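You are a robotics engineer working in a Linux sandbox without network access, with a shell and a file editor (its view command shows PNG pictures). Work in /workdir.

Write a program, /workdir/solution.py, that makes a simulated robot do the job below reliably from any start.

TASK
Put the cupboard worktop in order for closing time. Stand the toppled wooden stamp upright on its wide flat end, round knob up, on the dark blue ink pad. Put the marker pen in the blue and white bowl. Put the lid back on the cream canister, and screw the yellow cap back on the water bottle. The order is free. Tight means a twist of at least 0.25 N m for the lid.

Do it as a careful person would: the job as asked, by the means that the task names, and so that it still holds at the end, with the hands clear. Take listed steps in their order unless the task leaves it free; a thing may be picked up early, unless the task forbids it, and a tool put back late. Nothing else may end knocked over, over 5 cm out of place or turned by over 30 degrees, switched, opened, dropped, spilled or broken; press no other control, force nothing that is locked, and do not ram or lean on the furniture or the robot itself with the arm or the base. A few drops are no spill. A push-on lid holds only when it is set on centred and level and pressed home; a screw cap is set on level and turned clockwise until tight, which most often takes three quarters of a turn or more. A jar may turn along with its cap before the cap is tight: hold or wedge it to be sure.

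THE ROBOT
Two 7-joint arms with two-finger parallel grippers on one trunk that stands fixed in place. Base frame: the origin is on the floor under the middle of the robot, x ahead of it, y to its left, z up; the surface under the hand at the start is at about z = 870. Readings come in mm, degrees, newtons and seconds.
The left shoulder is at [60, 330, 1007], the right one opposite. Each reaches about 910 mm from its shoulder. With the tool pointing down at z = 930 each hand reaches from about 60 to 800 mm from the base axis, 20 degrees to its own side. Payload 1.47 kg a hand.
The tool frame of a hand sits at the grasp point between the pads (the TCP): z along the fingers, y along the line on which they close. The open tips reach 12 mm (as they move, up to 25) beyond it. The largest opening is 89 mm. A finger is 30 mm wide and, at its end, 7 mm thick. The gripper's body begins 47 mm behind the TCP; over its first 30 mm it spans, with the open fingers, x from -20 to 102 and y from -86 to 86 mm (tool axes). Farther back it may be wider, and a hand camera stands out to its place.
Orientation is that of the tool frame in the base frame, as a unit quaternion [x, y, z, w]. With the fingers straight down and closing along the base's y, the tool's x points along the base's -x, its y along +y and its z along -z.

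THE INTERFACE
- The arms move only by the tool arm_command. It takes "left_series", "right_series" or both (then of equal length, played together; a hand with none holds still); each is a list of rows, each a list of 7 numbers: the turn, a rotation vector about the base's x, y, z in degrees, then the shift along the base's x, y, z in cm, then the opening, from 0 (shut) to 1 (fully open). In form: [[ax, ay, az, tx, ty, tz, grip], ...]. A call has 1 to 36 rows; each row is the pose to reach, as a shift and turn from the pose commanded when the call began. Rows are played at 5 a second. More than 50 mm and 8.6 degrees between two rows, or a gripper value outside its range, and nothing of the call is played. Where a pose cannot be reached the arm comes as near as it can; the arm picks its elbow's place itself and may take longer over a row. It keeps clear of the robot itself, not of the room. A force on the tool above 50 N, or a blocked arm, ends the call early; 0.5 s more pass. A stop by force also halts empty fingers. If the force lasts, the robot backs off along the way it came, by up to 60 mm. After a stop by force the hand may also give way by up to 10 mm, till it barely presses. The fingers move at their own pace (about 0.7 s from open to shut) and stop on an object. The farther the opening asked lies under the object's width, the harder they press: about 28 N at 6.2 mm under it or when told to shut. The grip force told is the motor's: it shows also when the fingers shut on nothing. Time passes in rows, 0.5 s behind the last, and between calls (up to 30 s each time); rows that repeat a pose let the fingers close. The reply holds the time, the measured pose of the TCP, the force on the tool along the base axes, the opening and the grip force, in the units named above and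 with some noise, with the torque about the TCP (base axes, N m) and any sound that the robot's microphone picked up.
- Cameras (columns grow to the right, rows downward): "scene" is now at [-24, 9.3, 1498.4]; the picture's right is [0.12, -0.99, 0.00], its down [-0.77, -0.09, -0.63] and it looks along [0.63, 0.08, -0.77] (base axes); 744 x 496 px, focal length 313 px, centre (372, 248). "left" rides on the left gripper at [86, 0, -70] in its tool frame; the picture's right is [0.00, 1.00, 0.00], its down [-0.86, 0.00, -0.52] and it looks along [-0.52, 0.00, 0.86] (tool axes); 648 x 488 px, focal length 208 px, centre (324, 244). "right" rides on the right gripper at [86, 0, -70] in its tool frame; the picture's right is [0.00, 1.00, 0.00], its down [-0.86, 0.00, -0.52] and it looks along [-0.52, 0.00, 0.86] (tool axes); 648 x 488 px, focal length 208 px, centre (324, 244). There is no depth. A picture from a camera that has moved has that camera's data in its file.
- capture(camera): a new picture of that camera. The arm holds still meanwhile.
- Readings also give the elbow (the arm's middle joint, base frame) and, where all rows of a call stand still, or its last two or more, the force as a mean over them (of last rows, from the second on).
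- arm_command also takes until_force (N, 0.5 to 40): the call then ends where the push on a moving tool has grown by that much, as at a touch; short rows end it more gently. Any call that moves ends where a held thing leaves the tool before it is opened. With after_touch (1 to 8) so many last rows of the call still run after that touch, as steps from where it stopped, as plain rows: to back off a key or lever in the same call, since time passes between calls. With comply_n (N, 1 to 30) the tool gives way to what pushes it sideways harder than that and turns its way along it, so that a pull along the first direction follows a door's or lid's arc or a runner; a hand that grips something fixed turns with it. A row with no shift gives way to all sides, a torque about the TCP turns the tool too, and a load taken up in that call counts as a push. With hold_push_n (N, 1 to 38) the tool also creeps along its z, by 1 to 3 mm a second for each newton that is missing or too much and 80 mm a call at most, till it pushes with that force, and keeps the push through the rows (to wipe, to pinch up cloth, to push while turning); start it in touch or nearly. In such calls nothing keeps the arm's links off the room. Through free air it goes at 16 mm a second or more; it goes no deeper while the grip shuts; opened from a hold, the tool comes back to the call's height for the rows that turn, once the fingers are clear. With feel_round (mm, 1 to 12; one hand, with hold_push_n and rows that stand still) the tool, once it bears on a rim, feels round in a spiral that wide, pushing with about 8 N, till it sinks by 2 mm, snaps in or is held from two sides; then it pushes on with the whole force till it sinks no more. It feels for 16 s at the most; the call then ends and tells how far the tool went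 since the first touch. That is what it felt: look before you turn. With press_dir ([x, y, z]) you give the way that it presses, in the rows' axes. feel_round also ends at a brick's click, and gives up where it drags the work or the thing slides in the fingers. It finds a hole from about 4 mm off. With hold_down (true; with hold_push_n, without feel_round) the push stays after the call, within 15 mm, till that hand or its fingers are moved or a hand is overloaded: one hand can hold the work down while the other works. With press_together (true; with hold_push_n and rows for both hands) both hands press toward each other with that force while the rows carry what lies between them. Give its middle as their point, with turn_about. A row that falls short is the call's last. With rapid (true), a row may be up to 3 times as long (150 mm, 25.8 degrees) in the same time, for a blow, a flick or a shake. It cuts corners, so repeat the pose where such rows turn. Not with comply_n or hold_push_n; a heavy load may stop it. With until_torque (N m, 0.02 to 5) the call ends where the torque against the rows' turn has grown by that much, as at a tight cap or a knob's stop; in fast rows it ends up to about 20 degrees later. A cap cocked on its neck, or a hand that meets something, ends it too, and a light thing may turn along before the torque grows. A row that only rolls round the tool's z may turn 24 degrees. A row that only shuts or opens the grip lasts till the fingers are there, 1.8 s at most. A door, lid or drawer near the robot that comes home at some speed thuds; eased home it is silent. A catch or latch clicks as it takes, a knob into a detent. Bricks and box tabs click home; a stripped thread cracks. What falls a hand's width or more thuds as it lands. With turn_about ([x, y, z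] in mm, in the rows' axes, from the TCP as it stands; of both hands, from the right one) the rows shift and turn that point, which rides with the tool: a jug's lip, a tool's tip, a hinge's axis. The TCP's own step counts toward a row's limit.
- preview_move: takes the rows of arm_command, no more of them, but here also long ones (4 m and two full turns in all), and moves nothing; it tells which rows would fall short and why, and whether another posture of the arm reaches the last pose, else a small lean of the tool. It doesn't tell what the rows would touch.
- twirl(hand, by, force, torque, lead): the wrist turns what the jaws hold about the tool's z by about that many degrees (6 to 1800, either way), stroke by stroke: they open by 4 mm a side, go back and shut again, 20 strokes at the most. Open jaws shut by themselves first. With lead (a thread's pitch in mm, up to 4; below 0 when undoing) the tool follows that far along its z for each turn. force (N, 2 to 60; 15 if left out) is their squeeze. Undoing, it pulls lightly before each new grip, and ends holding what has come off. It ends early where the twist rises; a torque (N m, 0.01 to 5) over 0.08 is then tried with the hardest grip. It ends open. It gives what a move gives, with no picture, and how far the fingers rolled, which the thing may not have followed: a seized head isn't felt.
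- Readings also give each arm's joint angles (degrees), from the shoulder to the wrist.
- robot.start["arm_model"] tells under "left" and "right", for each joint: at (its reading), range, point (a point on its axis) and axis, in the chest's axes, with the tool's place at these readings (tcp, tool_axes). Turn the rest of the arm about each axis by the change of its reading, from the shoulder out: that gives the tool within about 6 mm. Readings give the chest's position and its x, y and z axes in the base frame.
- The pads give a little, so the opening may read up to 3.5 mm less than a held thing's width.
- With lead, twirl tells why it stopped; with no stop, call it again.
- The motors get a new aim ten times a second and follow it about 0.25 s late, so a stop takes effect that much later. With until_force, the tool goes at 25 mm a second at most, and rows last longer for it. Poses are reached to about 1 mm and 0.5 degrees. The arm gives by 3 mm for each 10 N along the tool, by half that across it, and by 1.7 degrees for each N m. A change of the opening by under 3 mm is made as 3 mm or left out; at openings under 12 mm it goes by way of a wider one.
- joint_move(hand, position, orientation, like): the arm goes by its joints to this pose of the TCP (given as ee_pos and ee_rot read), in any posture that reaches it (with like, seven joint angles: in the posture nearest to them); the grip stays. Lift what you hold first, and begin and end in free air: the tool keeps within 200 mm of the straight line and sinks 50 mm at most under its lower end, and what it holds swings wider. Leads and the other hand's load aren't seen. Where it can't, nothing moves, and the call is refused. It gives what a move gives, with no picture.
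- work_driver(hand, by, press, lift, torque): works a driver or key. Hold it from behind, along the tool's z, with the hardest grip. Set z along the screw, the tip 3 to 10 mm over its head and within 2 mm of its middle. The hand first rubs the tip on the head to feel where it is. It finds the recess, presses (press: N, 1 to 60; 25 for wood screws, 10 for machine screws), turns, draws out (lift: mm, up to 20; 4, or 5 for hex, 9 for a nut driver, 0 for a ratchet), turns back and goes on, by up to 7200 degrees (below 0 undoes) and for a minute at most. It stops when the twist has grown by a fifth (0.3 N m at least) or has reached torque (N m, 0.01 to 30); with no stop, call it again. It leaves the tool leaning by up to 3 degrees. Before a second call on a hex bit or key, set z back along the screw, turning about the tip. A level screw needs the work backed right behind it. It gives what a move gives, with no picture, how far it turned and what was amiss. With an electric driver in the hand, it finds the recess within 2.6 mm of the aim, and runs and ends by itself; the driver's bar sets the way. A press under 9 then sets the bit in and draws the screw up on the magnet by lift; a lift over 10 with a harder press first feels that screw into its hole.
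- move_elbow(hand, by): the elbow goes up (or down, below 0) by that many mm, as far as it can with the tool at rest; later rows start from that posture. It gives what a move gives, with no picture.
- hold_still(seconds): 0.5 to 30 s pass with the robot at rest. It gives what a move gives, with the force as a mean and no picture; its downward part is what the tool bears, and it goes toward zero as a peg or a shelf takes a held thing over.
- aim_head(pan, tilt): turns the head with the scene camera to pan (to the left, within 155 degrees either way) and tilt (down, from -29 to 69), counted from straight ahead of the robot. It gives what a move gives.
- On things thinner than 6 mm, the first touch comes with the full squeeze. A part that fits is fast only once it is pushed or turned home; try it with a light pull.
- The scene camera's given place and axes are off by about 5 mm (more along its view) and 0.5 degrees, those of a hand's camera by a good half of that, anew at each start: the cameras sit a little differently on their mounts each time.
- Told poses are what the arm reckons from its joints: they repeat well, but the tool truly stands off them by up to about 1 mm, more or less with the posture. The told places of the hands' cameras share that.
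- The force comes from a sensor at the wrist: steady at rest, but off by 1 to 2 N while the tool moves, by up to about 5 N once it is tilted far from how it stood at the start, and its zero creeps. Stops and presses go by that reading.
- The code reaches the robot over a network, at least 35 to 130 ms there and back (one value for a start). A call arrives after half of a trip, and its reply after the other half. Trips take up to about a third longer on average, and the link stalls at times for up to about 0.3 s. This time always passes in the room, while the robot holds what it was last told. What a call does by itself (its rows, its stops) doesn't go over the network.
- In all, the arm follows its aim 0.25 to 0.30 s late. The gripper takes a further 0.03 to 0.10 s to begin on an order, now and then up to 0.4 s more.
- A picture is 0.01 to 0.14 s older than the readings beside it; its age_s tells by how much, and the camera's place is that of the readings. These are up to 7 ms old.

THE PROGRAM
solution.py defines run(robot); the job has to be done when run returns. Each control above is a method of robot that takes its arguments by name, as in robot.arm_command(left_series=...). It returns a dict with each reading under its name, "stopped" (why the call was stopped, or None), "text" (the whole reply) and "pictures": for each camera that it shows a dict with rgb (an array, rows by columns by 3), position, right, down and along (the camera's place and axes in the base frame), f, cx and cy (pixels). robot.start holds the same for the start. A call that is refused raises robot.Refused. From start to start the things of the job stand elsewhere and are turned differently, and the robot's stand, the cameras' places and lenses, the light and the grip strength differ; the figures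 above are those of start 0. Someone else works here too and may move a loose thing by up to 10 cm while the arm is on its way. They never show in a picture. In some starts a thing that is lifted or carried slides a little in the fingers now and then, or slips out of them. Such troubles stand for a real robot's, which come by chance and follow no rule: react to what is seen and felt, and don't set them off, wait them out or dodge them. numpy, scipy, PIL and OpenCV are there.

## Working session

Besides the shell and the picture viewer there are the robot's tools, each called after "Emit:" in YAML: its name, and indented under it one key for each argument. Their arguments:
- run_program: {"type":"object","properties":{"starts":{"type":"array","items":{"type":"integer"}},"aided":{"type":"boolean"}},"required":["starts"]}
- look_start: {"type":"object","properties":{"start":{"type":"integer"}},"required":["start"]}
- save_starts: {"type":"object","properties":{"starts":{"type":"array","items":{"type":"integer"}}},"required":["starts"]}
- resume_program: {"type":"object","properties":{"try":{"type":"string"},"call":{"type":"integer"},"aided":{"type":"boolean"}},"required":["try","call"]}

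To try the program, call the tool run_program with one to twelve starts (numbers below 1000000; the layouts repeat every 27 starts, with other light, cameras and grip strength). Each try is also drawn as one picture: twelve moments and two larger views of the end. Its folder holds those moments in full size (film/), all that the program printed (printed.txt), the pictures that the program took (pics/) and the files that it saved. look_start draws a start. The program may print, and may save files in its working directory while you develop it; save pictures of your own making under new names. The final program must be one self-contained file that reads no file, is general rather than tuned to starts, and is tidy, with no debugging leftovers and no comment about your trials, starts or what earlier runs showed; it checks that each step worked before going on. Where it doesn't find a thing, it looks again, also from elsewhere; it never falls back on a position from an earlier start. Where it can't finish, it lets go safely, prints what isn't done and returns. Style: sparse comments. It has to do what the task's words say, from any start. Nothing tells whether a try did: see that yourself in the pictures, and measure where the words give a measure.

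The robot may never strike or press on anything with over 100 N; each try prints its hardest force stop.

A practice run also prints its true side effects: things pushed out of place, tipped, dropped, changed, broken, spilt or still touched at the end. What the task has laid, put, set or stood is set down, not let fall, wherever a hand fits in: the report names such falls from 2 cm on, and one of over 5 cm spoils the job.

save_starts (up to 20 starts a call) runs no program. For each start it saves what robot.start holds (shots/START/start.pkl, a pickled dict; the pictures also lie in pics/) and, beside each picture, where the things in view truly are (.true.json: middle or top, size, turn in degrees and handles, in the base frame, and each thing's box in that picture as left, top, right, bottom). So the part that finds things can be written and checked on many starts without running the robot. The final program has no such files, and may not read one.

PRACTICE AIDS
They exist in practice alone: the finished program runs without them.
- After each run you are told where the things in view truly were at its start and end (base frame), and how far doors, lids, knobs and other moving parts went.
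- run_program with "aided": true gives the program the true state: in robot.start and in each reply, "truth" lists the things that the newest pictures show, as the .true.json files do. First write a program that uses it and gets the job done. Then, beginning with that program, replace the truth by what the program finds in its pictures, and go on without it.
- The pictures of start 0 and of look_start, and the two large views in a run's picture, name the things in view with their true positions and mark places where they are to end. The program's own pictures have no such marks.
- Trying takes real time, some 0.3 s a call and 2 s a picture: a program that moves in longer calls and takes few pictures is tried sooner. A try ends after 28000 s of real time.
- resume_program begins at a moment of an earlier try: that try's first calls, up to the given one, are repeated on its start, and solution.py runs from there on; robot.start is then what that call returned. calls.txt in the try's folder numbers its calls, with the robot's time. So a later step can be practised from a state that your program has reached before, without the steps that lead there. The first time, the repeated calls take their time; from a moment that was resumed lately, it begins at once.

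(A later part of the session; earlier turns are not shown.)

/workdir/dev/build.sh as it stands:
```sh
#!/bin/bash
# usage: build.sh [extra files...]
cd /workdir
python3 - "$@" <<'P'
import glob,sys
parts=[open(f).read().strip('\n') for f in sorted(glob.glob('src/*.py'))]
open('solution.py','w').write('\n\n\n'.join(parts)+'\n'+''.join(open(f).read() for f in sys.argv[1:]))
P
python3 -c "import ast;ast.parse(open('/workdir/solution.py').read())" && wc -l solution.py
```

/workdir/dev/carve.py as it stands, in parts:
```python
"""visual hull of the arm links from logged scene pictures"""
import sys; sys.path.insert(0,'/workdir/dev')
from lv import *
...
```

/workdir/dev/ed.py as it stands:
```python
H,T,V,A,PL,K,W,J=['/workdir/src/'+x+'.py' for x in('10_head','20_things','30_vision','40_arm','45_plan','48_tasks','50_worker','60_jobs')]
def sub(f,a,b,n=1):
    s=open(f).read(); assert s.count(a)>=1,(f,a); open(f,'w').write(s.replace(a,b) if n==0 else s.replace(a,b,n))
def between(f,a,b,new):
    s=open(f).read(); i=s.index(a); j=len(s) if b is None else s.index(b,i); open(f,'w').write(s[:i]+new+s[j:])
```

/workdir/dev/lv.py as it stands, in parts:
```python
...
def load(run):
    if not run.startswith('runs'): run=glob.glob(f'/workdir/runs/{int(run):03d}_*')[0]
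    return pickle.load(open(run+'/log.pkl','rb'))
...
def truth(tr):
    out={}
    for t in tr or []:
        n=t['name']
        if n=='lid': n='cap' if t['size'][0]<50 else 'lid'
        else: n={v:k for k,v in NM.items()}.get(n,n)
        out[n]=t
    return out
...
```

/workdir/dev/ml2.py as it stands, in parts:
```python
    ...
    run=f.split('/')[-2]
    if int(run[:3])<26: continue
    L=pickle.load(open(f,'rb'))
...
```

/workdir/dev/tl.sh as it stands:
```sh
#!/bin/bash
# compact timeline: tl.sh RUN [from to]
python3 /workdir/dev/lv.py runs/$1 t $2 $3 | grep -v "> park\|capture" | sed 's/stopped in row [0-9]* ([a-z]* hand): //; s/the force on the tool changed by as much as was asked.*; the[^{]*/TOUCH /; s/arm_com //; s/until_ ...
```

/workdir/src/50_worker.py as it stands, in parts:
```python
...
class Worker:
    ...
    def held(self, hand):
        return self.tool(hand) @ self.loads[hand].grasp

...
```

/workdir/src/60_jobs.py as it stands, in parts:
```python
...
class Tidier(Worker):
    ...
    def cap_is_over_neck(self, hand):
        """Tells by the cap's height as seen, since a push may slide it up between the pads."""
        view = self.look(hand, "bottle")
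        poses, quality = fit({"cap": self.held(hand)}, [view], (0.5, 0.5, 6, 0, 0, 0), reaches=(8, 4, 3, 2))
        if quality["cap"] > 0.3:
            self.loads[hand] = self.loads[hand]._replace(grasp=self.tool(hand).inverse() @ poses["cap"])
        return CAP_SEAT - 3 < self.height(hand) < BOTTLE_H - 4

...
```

```bash
cd /workdir && dev/tl.sh 042_start316 38 70; cd dev && sed -i 's/if int(run\[:3\])<26: continue/if int(run[:3])<39: continue/; s/for c in(.gold.,)/for c in("gold","yellow")/' ml2.py && python3 ml2.py
```

```text
 38 t  88.4 r [394.6 -50.1 932.1] F[0.1 0.1 -0.1] op31.6   
      load [-0.  -0.1 27.1] [173.8 -47.   -0.2] cap [394.6 -50.  911.6] err [ 0.6 -1.  -0.4] lean 0.0 0
   > set_cap_on right
   > approach right bottle
 40 t  91.4 r [395.2 -50.7 1152.6] F[0.1 0.1 -0.1] op31.6   
 41 t  93.6 r [376.5 120.0 1151.7] F[0.1 0.1 -0.1] op31.6   
      load [-0.3  0.  25.5] [173.8 -47.   -0.2] cap [ 376.2  120.  1132.8] err [ 1.2 -0.   0.8] lean 0.0 0
 45 t  96.7 r [401.8 120.2 1120.3] F[0.0 0.0 0.0] op31.6 uf=5  
 46 t  99.1 r [401.4 120.4 1109.8] F[0.2 0.1 0.1] op31.6 uf=4 TOUCH 
   > cap_is_over_neck right
 48 t 101.7 r [402.1 119.3 1103.3] F[0.2 0.2 0.6] op31.6 hold_push_n=8 feel_round=4 it sank and bears again or is held from two sides; the co {'the ri
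 49 t 103.3 r [402.1 119.3 1103.2] F[0.1 0.0 2.6] op31.6 hold_push_n=2  
   > cap_is_over_neck right
 51 t 120.5 r [397.5 117.8 1103.5] F[6.1 1.1 9.0] op31.1 hold_push_n=8 feel_round=6  {'the right tool went since the first touch': [-4.5 -1.5 0.3]}
 52 t 122.1 r [397.9 118.3 1103.5] F[5.6 1.3 2.0] op31.1 hold_push_n=2  
   > cap_is_over_neck right
      TROUBLE set_cap_on the cap does not go over the neck
      TROUBLE cap_bottle the cap does not go over the neck
   > recover
 54 t 124.8 r [388.6 111.0 1142.7] F[0.2 0.1 0.1] op31.1 uf=12  
 55 t 129.7 r [456.2 -370.1 1142.4] F[0.1 0.1 0.0] op31.1   
 56 t 131.7 r [456.3 -369.2 999.5] F[0.0 0.0 0.1] op31.1   
 57 t 133.0 l [402.0 119.7 982.6] F[0.7 0.1 1.6] op88.8   
 58 t 136.0 l [392.6 118.5 1113.5] F[0.7 -0.1 1.5] op88.8   
 59 t 137.7 l [393.6 118.0 1271.1] F[0.7 -0.1 1.7] op88.8   
 60 t 142.1 l [420.6 419.9 1270.4] F[-0.1 -0.1 0.6] op88.8   
   > put_down right
 61 t 146.0 r [337.8 -62.6 998.4] F[0.0 -0.1 0.0] op31.1   
 64 t 147.5 r [338.2 -62.7 958.5] F[-0.1 0.0 0.0] op31.1   
 65 t 150.3 r [337.9 -62.3 913.4] F[0.0 0.1 0.0] op31.1 uf=5  
 66 t 151.4 r [342.3 -63.4 914.5] F[0.0 0.0 0.1] op31.1   
 67 t 154.2 r [341.4 -63.9 897.5] F[-0.1 0.1 0.4] op31.1 uf=4 TOUCH 
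 68 t 155.7 r [341.4 -63.9 897.5] F[0.0 0.0 0.3] op48.7   
 69 t 157.7 r [341.6 -63.3 957.4] F[0.0 0.1 0.0] op48.7   
   > take_stock
 70 t 160.2 r [342.6 -63.7 1269.6] F[-0.1 -0.1 -0.1] op48.7   
neck 042_start316 50 gold [ 0.9 -0.7 -6.5] 0.42
neck 042_start316 53 gold [ 1.  -0.6 -7.2] 0.62
neck 042_start316 53 yellow [ 0.9 -0.6 -7. ] 0.66
gold 8 rms [5.3 6.7 6. ] q min,med 0.93 0.98
yellow 8 rms [4.7 6.5 6. ] q min,med 0.88 0.98
gold 10 rms [ 8.4  4.9 32.4] q min,med 0.42 0.57
yellow 10 rms [ 8.3  4.8 24.2] q min,med 0.42 0.59
```

```bash
cd /workdir && python3 - <<'E'
import sys; sys.path.insert(0,'/workdir/dev')
from ed import *
sub(J,'''        """Tells by the cap's height as seen, since a push may slide it up between the pads."""''',
'''        """Tells by the cap's height; a push may have slid it up between the pads, but not down."""''')
sub(J,'''        if quality["cap"] > 0.3:
''','''        if quality["cap"] > 0.3 and poses["cap"].p[2] > self.held(hand).p[2]:
''')
E
grep -n -A9 "def cap_is_over_neck" src/60_jobs.py; dev/build.sh dev/log.py; ls runs/041_start318/pics | grep png | tail -42 | tr '\n' ' '; cat runs/041_start318/printed.txt
```

```text
175:    def cap_is_over_neck(self, hand):
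176-        """Tells by the cap's height; a push may have slid it up between the pads, but not down."""
177-        view = self.look(hand, "bottle")
178-        poses, quality = fit({"cap": self.held(hand)}, [view], (0.5, 0.5, 6, 0, 0, 0), reaches=(8, 4, 3, 2))
179-        if quality["cap"] > 0.3 and poses["cap"].p[2] > self.held(hand).p[2]:
180-            self.loads[hand] = self.loads[hand]._replace(grasp=self.tool(hand).inverse() @ poses["cap"])
181-        return CAP_SEAT - 3 < self.height(hand) < BOTTLE_H - 4
182-
183-    def set_cap_on(self, hand):
184-        self.lower(hand, self.bring(hand, capping, "bottle")[1])
1876 solution.py
126_right.png 127_scene.png 128_right.png 131_right.png 134_right.png 138_scene.png 139_left.png 140_right.png 144_left.png 145_scene.png 147_left.png 157_scene.png 158_left.png 159_right.png 162_left.png 167_right.png 173_left.png 174_scene.png 176_left.png 181_left.png 186_left.png 187_scene.png 195_scene.png 196_left.png 197_right.png 200_left.png 205_right.png 211_left.png 212_scene.png 214_left.png 222_left.png 225_left.png 226_scene.png 228_left.png 237_scene.png 238_left.png 239_right.png 242_left.png 247_right.png 250_scene.png 251_left.png 252_right.png Trouble: the fingers did not get round the stamp.
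The stamp is laid out in a clear place first.
Trouble: the stamp does not sit in the fingers as it should.
```

View /workdir/runs/041_start318/film.png

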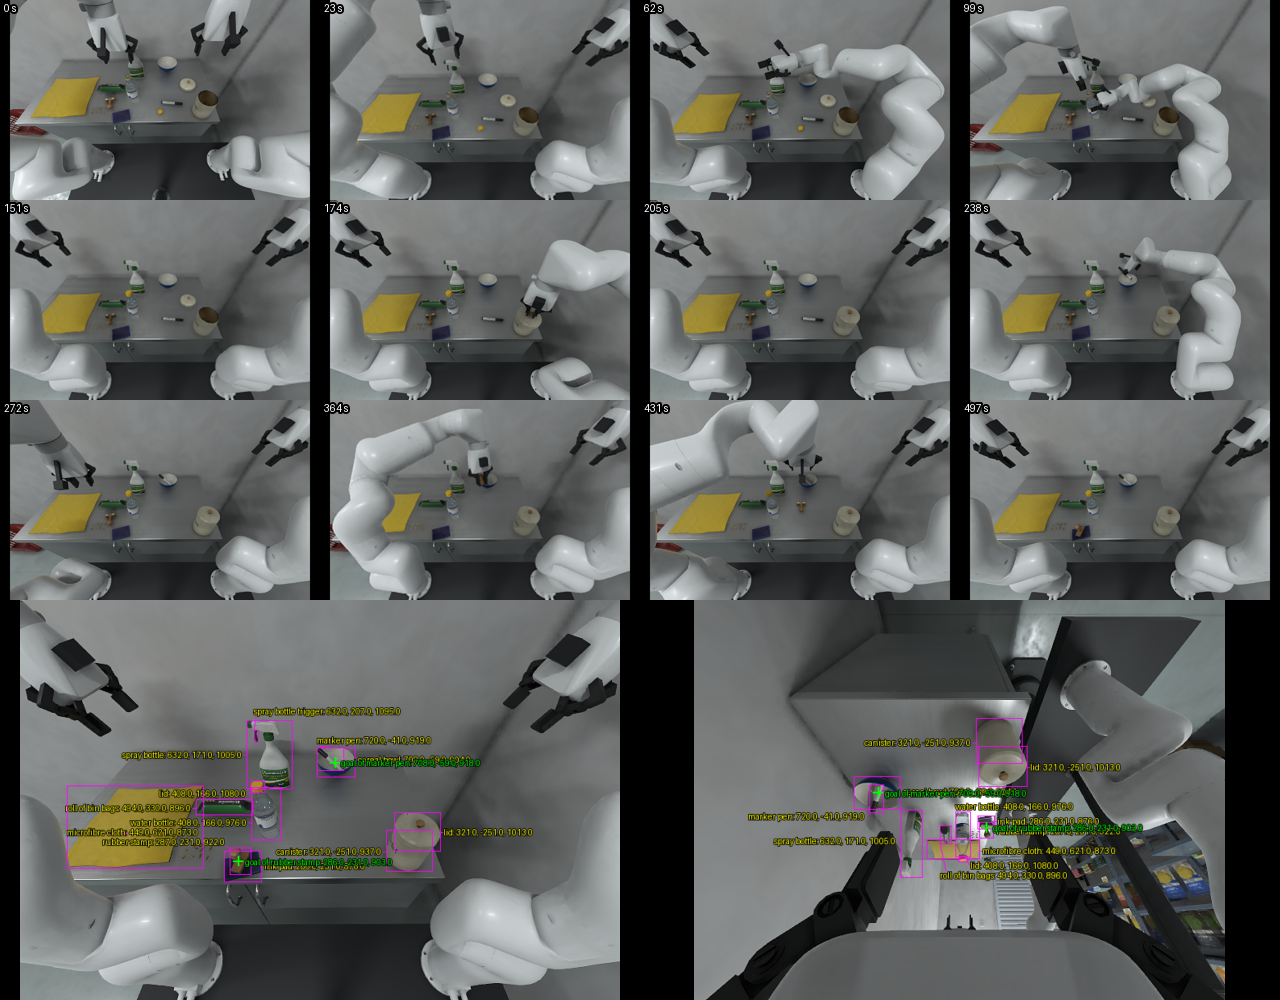

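```bash
cd /workdir && cat > /tmp/l.py <<'E'
import sys; sys.path.insert(0,'/workdir/dev')
from lv import *
for f in sorted(glob.glob('/workdir/runs/03[2-9]*/log.pkl')+glob.glob('/workdir/runs/04*/log.pkl')):
    L=pickle.load(open(f,'rb')); n=0; T={}; calls=[]
    for i,e in enumerate(L):
        if e['kind']=='call': n+=1; T.update(truth(e['reply'].get('truth'))); calls.append(e)
        if e['kind']=='trouble' and e['fn']=='close_on':
            name=e['text'].split()[-1]
            after=next((truth(x['reply'].get('truth'))[name]['centre'] for x in L[i:] if x['kind']=='call' and name in truth(x['reply'].get('truth'))),None)
            h='left' if 'left_series' in calls[-1]['args'] else 'right'
            print(f.split('/')[-2],n,name,'before',T.get(name,{}).get('centre'),'after',after,[(c['state'][h+'_opening'],bool(c['reply'].get('stopped'))) for c in calls[-5:-1]])
E
python3 /tmp/l.py
python3 - <<'E'
import cv2,numpy as np,json
d='/workdir/runs/041_start318/pics/'
ims=[]
for n in ['144_left','147_left','176_left','181_left','186_left','214_left']:
    im=cv2.imread(d+n+'.png')[60:420,124:524]
    cv2.putText(im,n,(5,20),0,0.7,(0,0,255),2); ims.append(im)
cv2.imwrite('/tmp/m.png',np.vstack([np.hstack(ims[i:i+3]) for i in range(0,6,3)]))
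E
```

```text
032_start50 101 pen before [327.0, -96.0, 879.0] after [327.0, -96.0, 879.0] [(36.0, False), (36.0, False), (0.0, False), (36.0, False)]
033_start54 127 stamp before [298.0, 243.0, 886.0] after [298.0, 243.0, 886.0] [(76.9, False), (76.9, False), (77.2, True), (77.2, False)]
033_start61 133 stamp before [381.0, 177.0, 886.0] after [381.0, 177.0, 886.0] [(76.8, False), (76.8, False), (0.0, False), (76.8, False)]
034_start69 99 pen before [296.0, -222.0, 879.0] after [296.0, -222.0, 879.0] [(36.4, False), (36.4, False), (36.4, True), (36.4, False)]
034_start75 129 stamp before [415.0, 359.0, 886.0] after [415.0, 359.0, 886.0] [(47.9, False), (47.9, False), (0.0, False), (47.6, False)]
039_start93 104 pen before [497.0, 31.0, 879.0] after [497.0, 31.0, 879.0] [(36.0, False), (36.0, False), (36.0, True), (36.0, False)]
```

View /tmp/m.png

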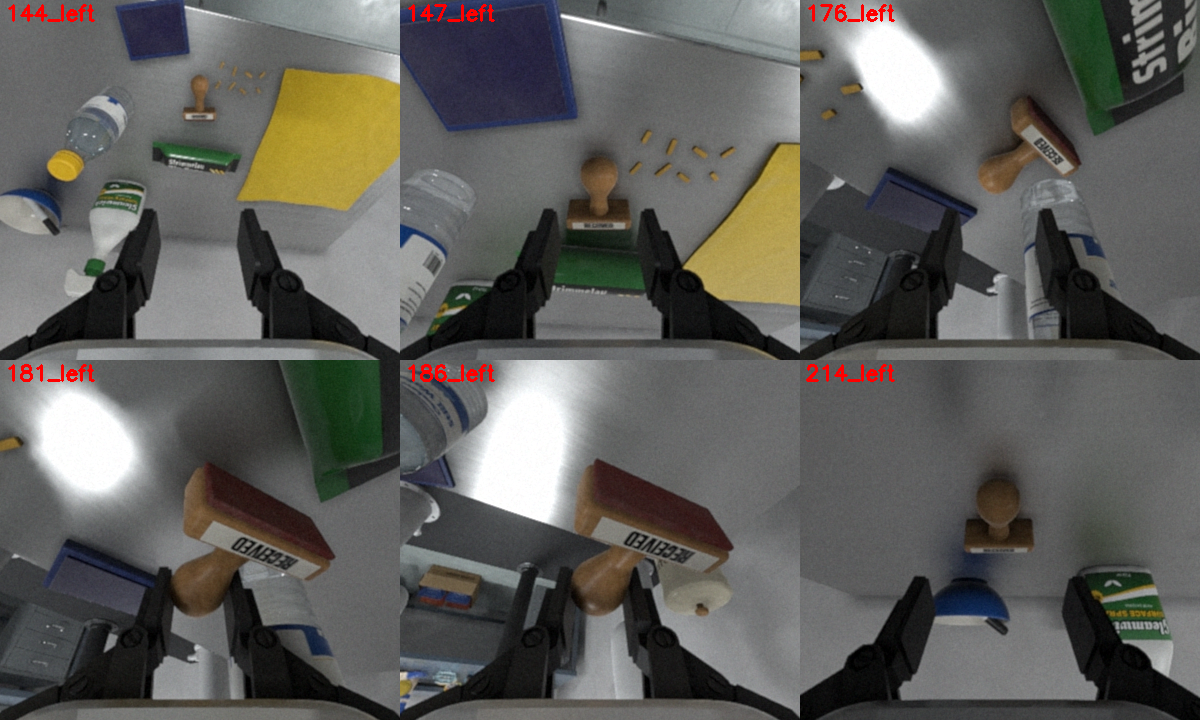

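```bash
cd /workdir && dev/tl.sh 039_start93 94 106; dev/tl.sh 034_start69 90 100; dev/tl.sh 032_start50 92 102; python3 dev/lv.py runs/039_start93 p 97 98 100 | tail -1; cp /tmp/m.png /tmp/m1.png
```

```text
   > put_pen_away
   > take pen
   > approach left pen
 96 t 228.0 [cpu 14] l [328.3 97.4 1270.0] F[-1.0 1.1 0.6] op36.0   
 99 t 232.1 l [441.9 -0.6 965.1] F[-1.2 1.1 0.3] op36.0   
      located pen [406.6  -7.6 879. ] err [ 1.6 -0.6  0. ]
   > close_on left pen 17
101 t 233.3 l [443.1 -0.6 965.5] F[-1.6 1.3 0.4] op36.0   
102 t 237.0 l [428.6 -3.5 913.7] F[-1.5 0.9 0.7] op36.0 uf=4 TOUCH 
103 t 238.0 l [428.7 -3.5 913.9] F[-1.5 1.0 0.6] op36.0   
104 t 240.0 l [442.7 0.6 966.2] F[-1.6 1.2 0.3] op36.0   
      TROUBLE close_on the fingers did not get round the pen
      TROUBLE take the fingers did not get round the pen
      TROUBLE put_pen_away the fingers did not get round the pen
   > recover
105 t 242.8 l [328.9 98.2 1270.3] F[-1.2 1.1 0.6] op36.0   
106 t 246.0 l [420.4 420.4 1270.2] F[-1.1 0.5 1.3] op88.5   
   > take_stock
   > put_pen_away
   > take pen
   > approach right pen
 91 t 200.6 [cpu 6] r [299.9 -169.6 1269.4] F[0.2 -0.1 0.3] op36.4   
 94 t 204.3 r [299.4 -169.6 964.0] F[0.3 0.2 0.1] op36.4   
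      located pen [ 298.3 -170.2  879. ] err [-0.7 -1.2  0. ]
   > close_on right pen 17
 96 t 205.4 r [298.6 -169.9 964.0] F[0.2 0.1 0.3] op36.4   
 97 t 209.4 r [299.1 -169.5 909.2] F[0.3 0.0 0.2] op36.4 uf=4 TOUCH 
 98 t 210.3 r [298.9 -169.9 909.3] F[0.3 0.0 0.2] op36.4   
 99 t 212.3 r [297.9 -171.0 965.2] F[0.2 0.0 0.3] op36.4   
      TROUBLE close_on the fingers did not get round the pen
      TROUBLE take the fingers did not get round the pen
      TROUBLE put_pen_away the fingers did not get round the pen
   > recover
100 t 214.8 r [296.9 -171.6 1270.4] F[0.3 0.1 0.2] op36.4   
 92 t 198.1 [cpu 10] r [345.9 -210.7 1269.3] F[0.2 -0.1 0.3] op36.0   
 95 t 201.7 r [346.3 -210.9 965.0] F[0.0 -0.2 0.2] op36.0   
      located pen [ 344.7 -189.4  879. ] err [-0.3 -0.4  0. ]
   > close_on right pen 17
 97 t 202.8 r [347.2 -210.9 964.9] F[-0.1 -0.3 0.3] op36.0   
 98 t 207.1 r [347.1 -211.1 896.9] F[-0.2 -0.1 0.1] op36.0 uf=4  
 99 t 208.5 r [347.1 -211.1 896.9] F[-0.2 -0.1 0.1] op0.0   
100 t 209.8 r [347.1 -211.1 896.9] F[-0.2 0.1 0.0] op36.0   
101 t 212.0 r [346.7 -211.2 964.8] F[0.0 0.0 -0.2] op36.0   
      TROUBLE close_on the fingers did not get round the pen
      TROUBLE take the fingers did not get round the pen
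      TROUBLE put_pen_away the fingers did not get round the pen
   > recover
102 t 214.4 r [346.6 -211.3 1269.3] F[-0.2 -0.1 -0.1] op36.0   
```

Emit:
run_program:
  starts: [316,343]
  aided: true

```text
start 316: the program ran to its end; ended at 314 s after 157 calls; force stops 0; side effects: none; picture: runs/043_start316/film.png
truly, at the start (base frame, mm): rubber stamp middle [319.0, 265.0, 886.0], turned 100.0 degrees; ink pad middle [560.0, 180.0, 876.0], turned -60.0 degrees; water bottle middle [401.0, 120.0, 976.0], turned -96.0 degrees; canister middle [282.0, -247.0, 937.0], turned 117.0 degrees; marker pen middle [469.0, -231.0, 879.0], turned -168.0 degrees; cereal bowl middle [564.0, -39.0, 904.0], turned -65.0 degrees; spray bottle trigger middle [714.0, 157.0, 1095.0], turned to -0.0 degrees (shut 0.0, open 20.0); roll of bin bags middle [444.0, 280.0, 896.0], turned 90.0 degrees; lid middle [394.0, -50.0, 876.0], turned 90.0 degrees; sev crumb middle [294.0, 320.0, 872.0], turned 149.0 degrees; sev crumb middle [270.0, 317.0, 872.0], turned 180.0 degrees; spray bottle middle [714.0, 121.0, 1005.0], turned -90.0 degrees
truly, at the end (base frame, mm): rubber stamp middle [558.0, 181.0, 922.0], turned 170.0 degrees; ink pad middle [560.0, 180.0, 876.0], turned -61.0 degrees; water bottle middle [401.0, 120.0, 976.0], turned -97.0 degrees; canister middle [282.0, -247.0, 937.0], turned 117.0 degrees; marker pen middle [582.0, -26.0, 919.0], turned -150.0 degrees; cereal bowl middle [564.0, -39.0, 904.0], turned -65.0 degrees; lid middle [283.0, -247.0, 1014.0], turned 105.0 degrees; lid middle [401.0, 120.0, 1080.0], turned -147.0 degrees; roll of bin bags middle [444.0, 280.0, 896.0], turned 90.0 degrees; microfibre cloth middle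 [399.0, 571.0, 873.0], its own corners [[573.0, 410.0, 873.0], [558.0, 734.0, 873.0], [235.0, 725.0, 874.0], [250.0, 402.0, 873.0]], 100% lying open; spray bottle trigger middle [714.0, 157.0, 1095.0], turned to -0.0 degrees (shut 0.0, open 20.0)
truly, parts that move: spray bottle trigger turns from 0 (shut) to 20 (open) degrees: -0 at the start, -0 to -0 on the way, -0 at the end; right store cupboard door turns from 0 (shut) to 108 (open) degrees: 0 at the start, 0 to 0 on the way, 0 at the end

start 343: the program ran to its end; ended at 308 s after 161 calls; force stops 0; side effects: none; picture: runs/043_start343/film.png
truly, at the start (base frame, mm): rubber stamp middle [319.0, 265.0, 886.0], turned 100.0 degrees; ink pad middle [560.0, 180.0, 876.0], turned -60.0 degrees; water bottle middle [401.0, 120.0, 976.0], turned -96.0 degrees; canister middle [282.0, -247.0, 937.0], turned 117.0 degrees; marker pen middle [469.0, -231.0, 879.0], turned -168.0 degrees; cereal bowl middle [564.0, -39.0, 904.0], turned -65.0 degrees; lid middle [394.0, -50.0, 876.0], turned 90.0 degrees; spray bottle trigger middle [714.0, 157.0, 1095.0], turned to -0.0 degrees (shut 0.0, open 20.0); roll of bin bags middle [444.0, 280.0, 896.0], turned 90.0 degrees; sev crumb middle [296.0, 294.0, 872.0], turned 157.0 degrees; sev crumb middle [264.0, 294.0, 872.0], turned 168.0 degrees; sev crumb middle [294.0, 320.0, 872.0], turned 149.0 degrees; spray bottle middle [714.0, 121.0, 1005.0], turned -90.0 degrees; sev crumb middle [270.0, 317.0, 872.0], turned 180.0 degrees; sev crumb middle [299.0, 341.0, 872.0], turned -117.0 degrees; sev crumb middle [270.0, 343.0, 872.0], turned -114.0 degrees
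truly, at the end (base frame, mm): rubber stamp middle [561.0, 180.0, 922.0], turned 168.0 degrees; ink pad middle [560.0, 180.0, 876.0], turned -60.0 degrees; water bottle middle [401.0, 121.0, 976.0], turned -97.0 degrees; canister middle [282.0, -247.0, 937.0], turned 117.0 degrees; marker pen middle [582.0, -26.0, 919.0], turned -150.0 degrees; cereal bowl middle [564.0, -39.0, 904.0], turned -65.0 degrees; lid middle [283.0, -247.0, 1014.0], turned 105.0 degrees; lid middle [401.0, 121.0, 1080.0], turned -145.0 degrees; roll of bin bags middle [444.0, 280.0, 896.0], turned 90.0 degrees; microfibre cloth middle [399.0, 571.0, 873.0], its own corners [[573.0, 410.0, 873.0], [558.0, 734.0, 873.0], [235.0, 725.0, 874.0], [250.0, 402.0, 873.0]], 100% lying open; spray bottle trigger middle [714.0, 157.0, 1095.0], turned to -0.0 degrees (shut 0.0, open 20.0)
truly, parts that move: spray bottle trigger turns from 0 (shut) to 20 (open) degrees: -0 at the start, -0 to -0 on the way, -0 at the end; right store cupboard door turns from 0 (shut) to 108 (open) degrees: 0 at the start, 0 to 0 on the way, 0 at the end
```

```bash
cd /workdir && cat dev/pt.py; cat dev/rl.py | head -60
```

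```text
from vt import *
import os
def world(s,seed=0,moved=None):
    f=f'/tmp/w{s}.pkl'
    st=pickle.load(open(f'/workdir/shots/{s}/start.pkl','rb')); T=things(s); at={}
    names=[n for n in KINDS if n in NM]
    if os.path.exists(f): miss=pickle.load(open(f,'rb'))
    else:
        V=[mkview(c,p,st) for c,p in st['pictures'].items()]
        T2={}
        for k in (s+27,s-27):
            if 0<=k<40: T2=things(k)
        tr=T.get('spray bottle trigger')
        miss={n:(np.array([tr['centre'][0],tr['centre'][1]-36,TOP]),spin(EZ*-90)) if n=='spray' and tr else tuple(search(n,V,(190,880,-520,460),TOP,Room({}))[0]) for n in names if NM[n] not in T}; pickle.dump(miss,open(f,'wb'))
    for n in names:
        if n in miss: at[n]=Pose(*miss[n]); continue
        t=T[NM[n]]; R=spin(EZ*t['yaw']); c=np.array(t['centre'])
        if n=='stamp':
            u=np.array(t['handles'][0])-c; R=spin(EZ*(bearing(u)+90))@spin(EX*90); at[n]=Pose(c-R[:,2]*39+EZ*(2 if c[2]>890 else 0),R)
        else: at[n]=Pose(at_height(c,879 if n=='pen' else TOP),R)
    class Rb: start=st
    wall=max(740,at['bowl'].p[0]+75,at['spray'].p[0]+40,at['lid'].p[0]+56)
    if seed:
        rng=np.random.default_rng(seed*100+s)
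        at={n:Pose(p.p+rng.normal(0,1.2,3)*[1,1,0],spin(EZ*rng.normal(0,2))@p.R) for n,p in at.items()}
        for _ in range(200 if moved else 0):
            n=rng.choice(moved); p=at[n]; q=p.shifted(heading(rng.uniform(0,360))*rng.uniform(40,100))
            pts=np.vstack([q(lathe([(x[1],x[2]+3)],12) if x[0]=='post' else lattice(*zip(x[1],x[2])) if x[0]=='box' else lathe([(75,60),(40,10)],12)) for x in KINDS[n].solids]+[q.p[None]])
            front=at['cap'].p[0]-50
            if Room({k:v for k,v in at.items() if k!=n},wall).gap(pts,8).min()>0 and pts[:,0].min()>min(front,p.p[0]-20) and -450<q.p[1]<340: at[n]=q; print('  moved',n,(q.p-p.p).astype(int)[:2],end=' '); break
    w=Tidier(Rb); w.at=at; w.wall=wall
    for h in HANDS: w.state[h+'_joint angles']=w.plan(h,parking(h)).final
    return w
def fmt(p): return '-' if p is None else f"{p.hand[0]} {p.cost:.0f} {p.key}".replace(', ',',')
if __name__=='__main__':
  what=sys.argv[1]
  for s in [int(a) for a in sys.argv[2:]] or range(27):
    w=world(s,int(os.environ.get('SEED',0)),os.environ.get('MV') and os.environ['MV'].split(',')); t0=time.time(); out=[]
    if what=='cap':
        try: out=[str(w.choose_capping())]
        except Trouble as t: out=[str(t)]
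    else:
        if what!='lid': w.at['lid']=w.at['canister'].shifted(EZ*LID_SEAT)
        w.at['cap']=w.at['bottle'].shifted(EZ*CAP_SEAT)
        if what=='stamp': del w.at['pen']
        gs,pl={'lid':([taking_lid],lidding),'pen':([taking_pen],dropping_off_pen),'stamp':([taking_knob,taking_foot],standing_stamp)}[what]
        out=[g.__name__[7:]+' '+' / '.join(fmt(w.best_pick(h,what,g,pl)) for h in HANDS) for g in gs]
    print(s,' | '.join(out),'%.0fs'%(time.time()-t0),flush=True)
"""random landings: is there a direct way, or a relay?"""
from pt import *
from functools import partial
name=sys.argv[1]
for s in [int(a) for a in sys.argv[2:]]:
  for seed in range(int(os.environ.get('N',2))):
    w=world(s); rng=np.random.default_rng(s*10+seed); t0=time.time()
    w.spots=np.mean(list(combinations_with_replacement([at_height(p.p,TOP) for p in w.at.values()],2)),1)
    a,b=w.at[name].p,w.at[HOMES[name]].p
    if name=='stamp':
        w.at['lid']=w.at['canister'].shifted(EZ*LID_SEAT); w.at['cap']=w.at['bottle'].shifted(EZ*CAP_SEAT); del w.at['pen']
    others=Room({k:v for k,v in w.at.items() if k!=name},w.wall)
    while True:
        p=a+(b-a)*rng.uniform(0.2,1)+rng.normal(0,50,3); rest=KINDS[name].rests[0]
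        pose=Pose(at_height(p,TOP),spin(EZ*rng.uniform(0,360)))@rest
        pts=np.vstack([pose(o.points) for o in KINDS[name].outlines]+[pose(lattice(*zip(x[1],x[2]))) for x in KINDS[name].solids if x[0]=='box'])
        if others.gap(np.vstack([pts,pts.mean(0)]),0).min()>0.5 and p[0]>a[0]-40: break
    w.at[name]=pose
    def direct():
        if name=='cap':
            try: return str(w.choose_capping()[:2])
            except Trouble: return None
        p=cheapest([w.best_pick(h,name,g,standing_stamp) for h in HANDS for g in (taking_knob,taking_foot)]); return p and fmt(p)
    d=direct(); o=f'{s}/{seed} {pose.p.round()} {bearing(pose.R[:,2]):.0f} direct {d}'
    if not d:
        pl=partial(laying_out,spots=w.spots)
        p,gr=min([(w.best_pick(h,name,gr,pl),gr) for h in HANDS for gr in any_holds(name,pose)],key=lambda i:i[0].cost if i[0] else np.inf); o+=' seize '+fmt(p)+str(gr.keywords['width'])
        if not p: o+=str({k:(v.p-pose.p)[:2].round().tolist() for k,v in w.at.items() if apart(v.p,pose.p)<170})
        if p:
            t=gr(w.at); ld=Load(name,t.route(p.key)[-1].inverse()@pose,t.width,pose); t2=pl(w.at,ld)
            q=plan(p.hand,w.arms[p.hand],w.room(p.hand,[name]),t2,p.final,ld.width); w.at[name]=(t2.route(q.key)[1].shifted(-EZ*10))@ld.grasp
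            o+=f' -> {w.at[name].p.round()} {bearing(w.at[name].R[:,2]):.0f} then {direct()}'
    print(o,'%.0fs'%(time.time()-t0),flush=True)
```

```bash
cd /workdir && dev/build.sh && python3 dev/unused.py | tail -3 && cp solution.py /tmp/sol_v044.py && md5sum solution.py && grep -n "open(\|pickle\|truth\|import" solution.py
```

```text
1832 solution.py
name row 352
long []
['print(f"The {name} is laid out in a clear place first.")', 'print(f"Trouble: {trouble}.")', 'print(f"Not done: the {name} is not {wanted}.")']
f14722bf8c716097875670e990cb7483  solution.py
5:from collections import namedtuple
6:from copy import copy
7:from functools import partial
8:from itertools import combinations_with_replacement, product
10:import cv2
11:import numpy as np
12:from scipy.optimize import least_squares
13:from scipy.spatial.transform import Rotation
```

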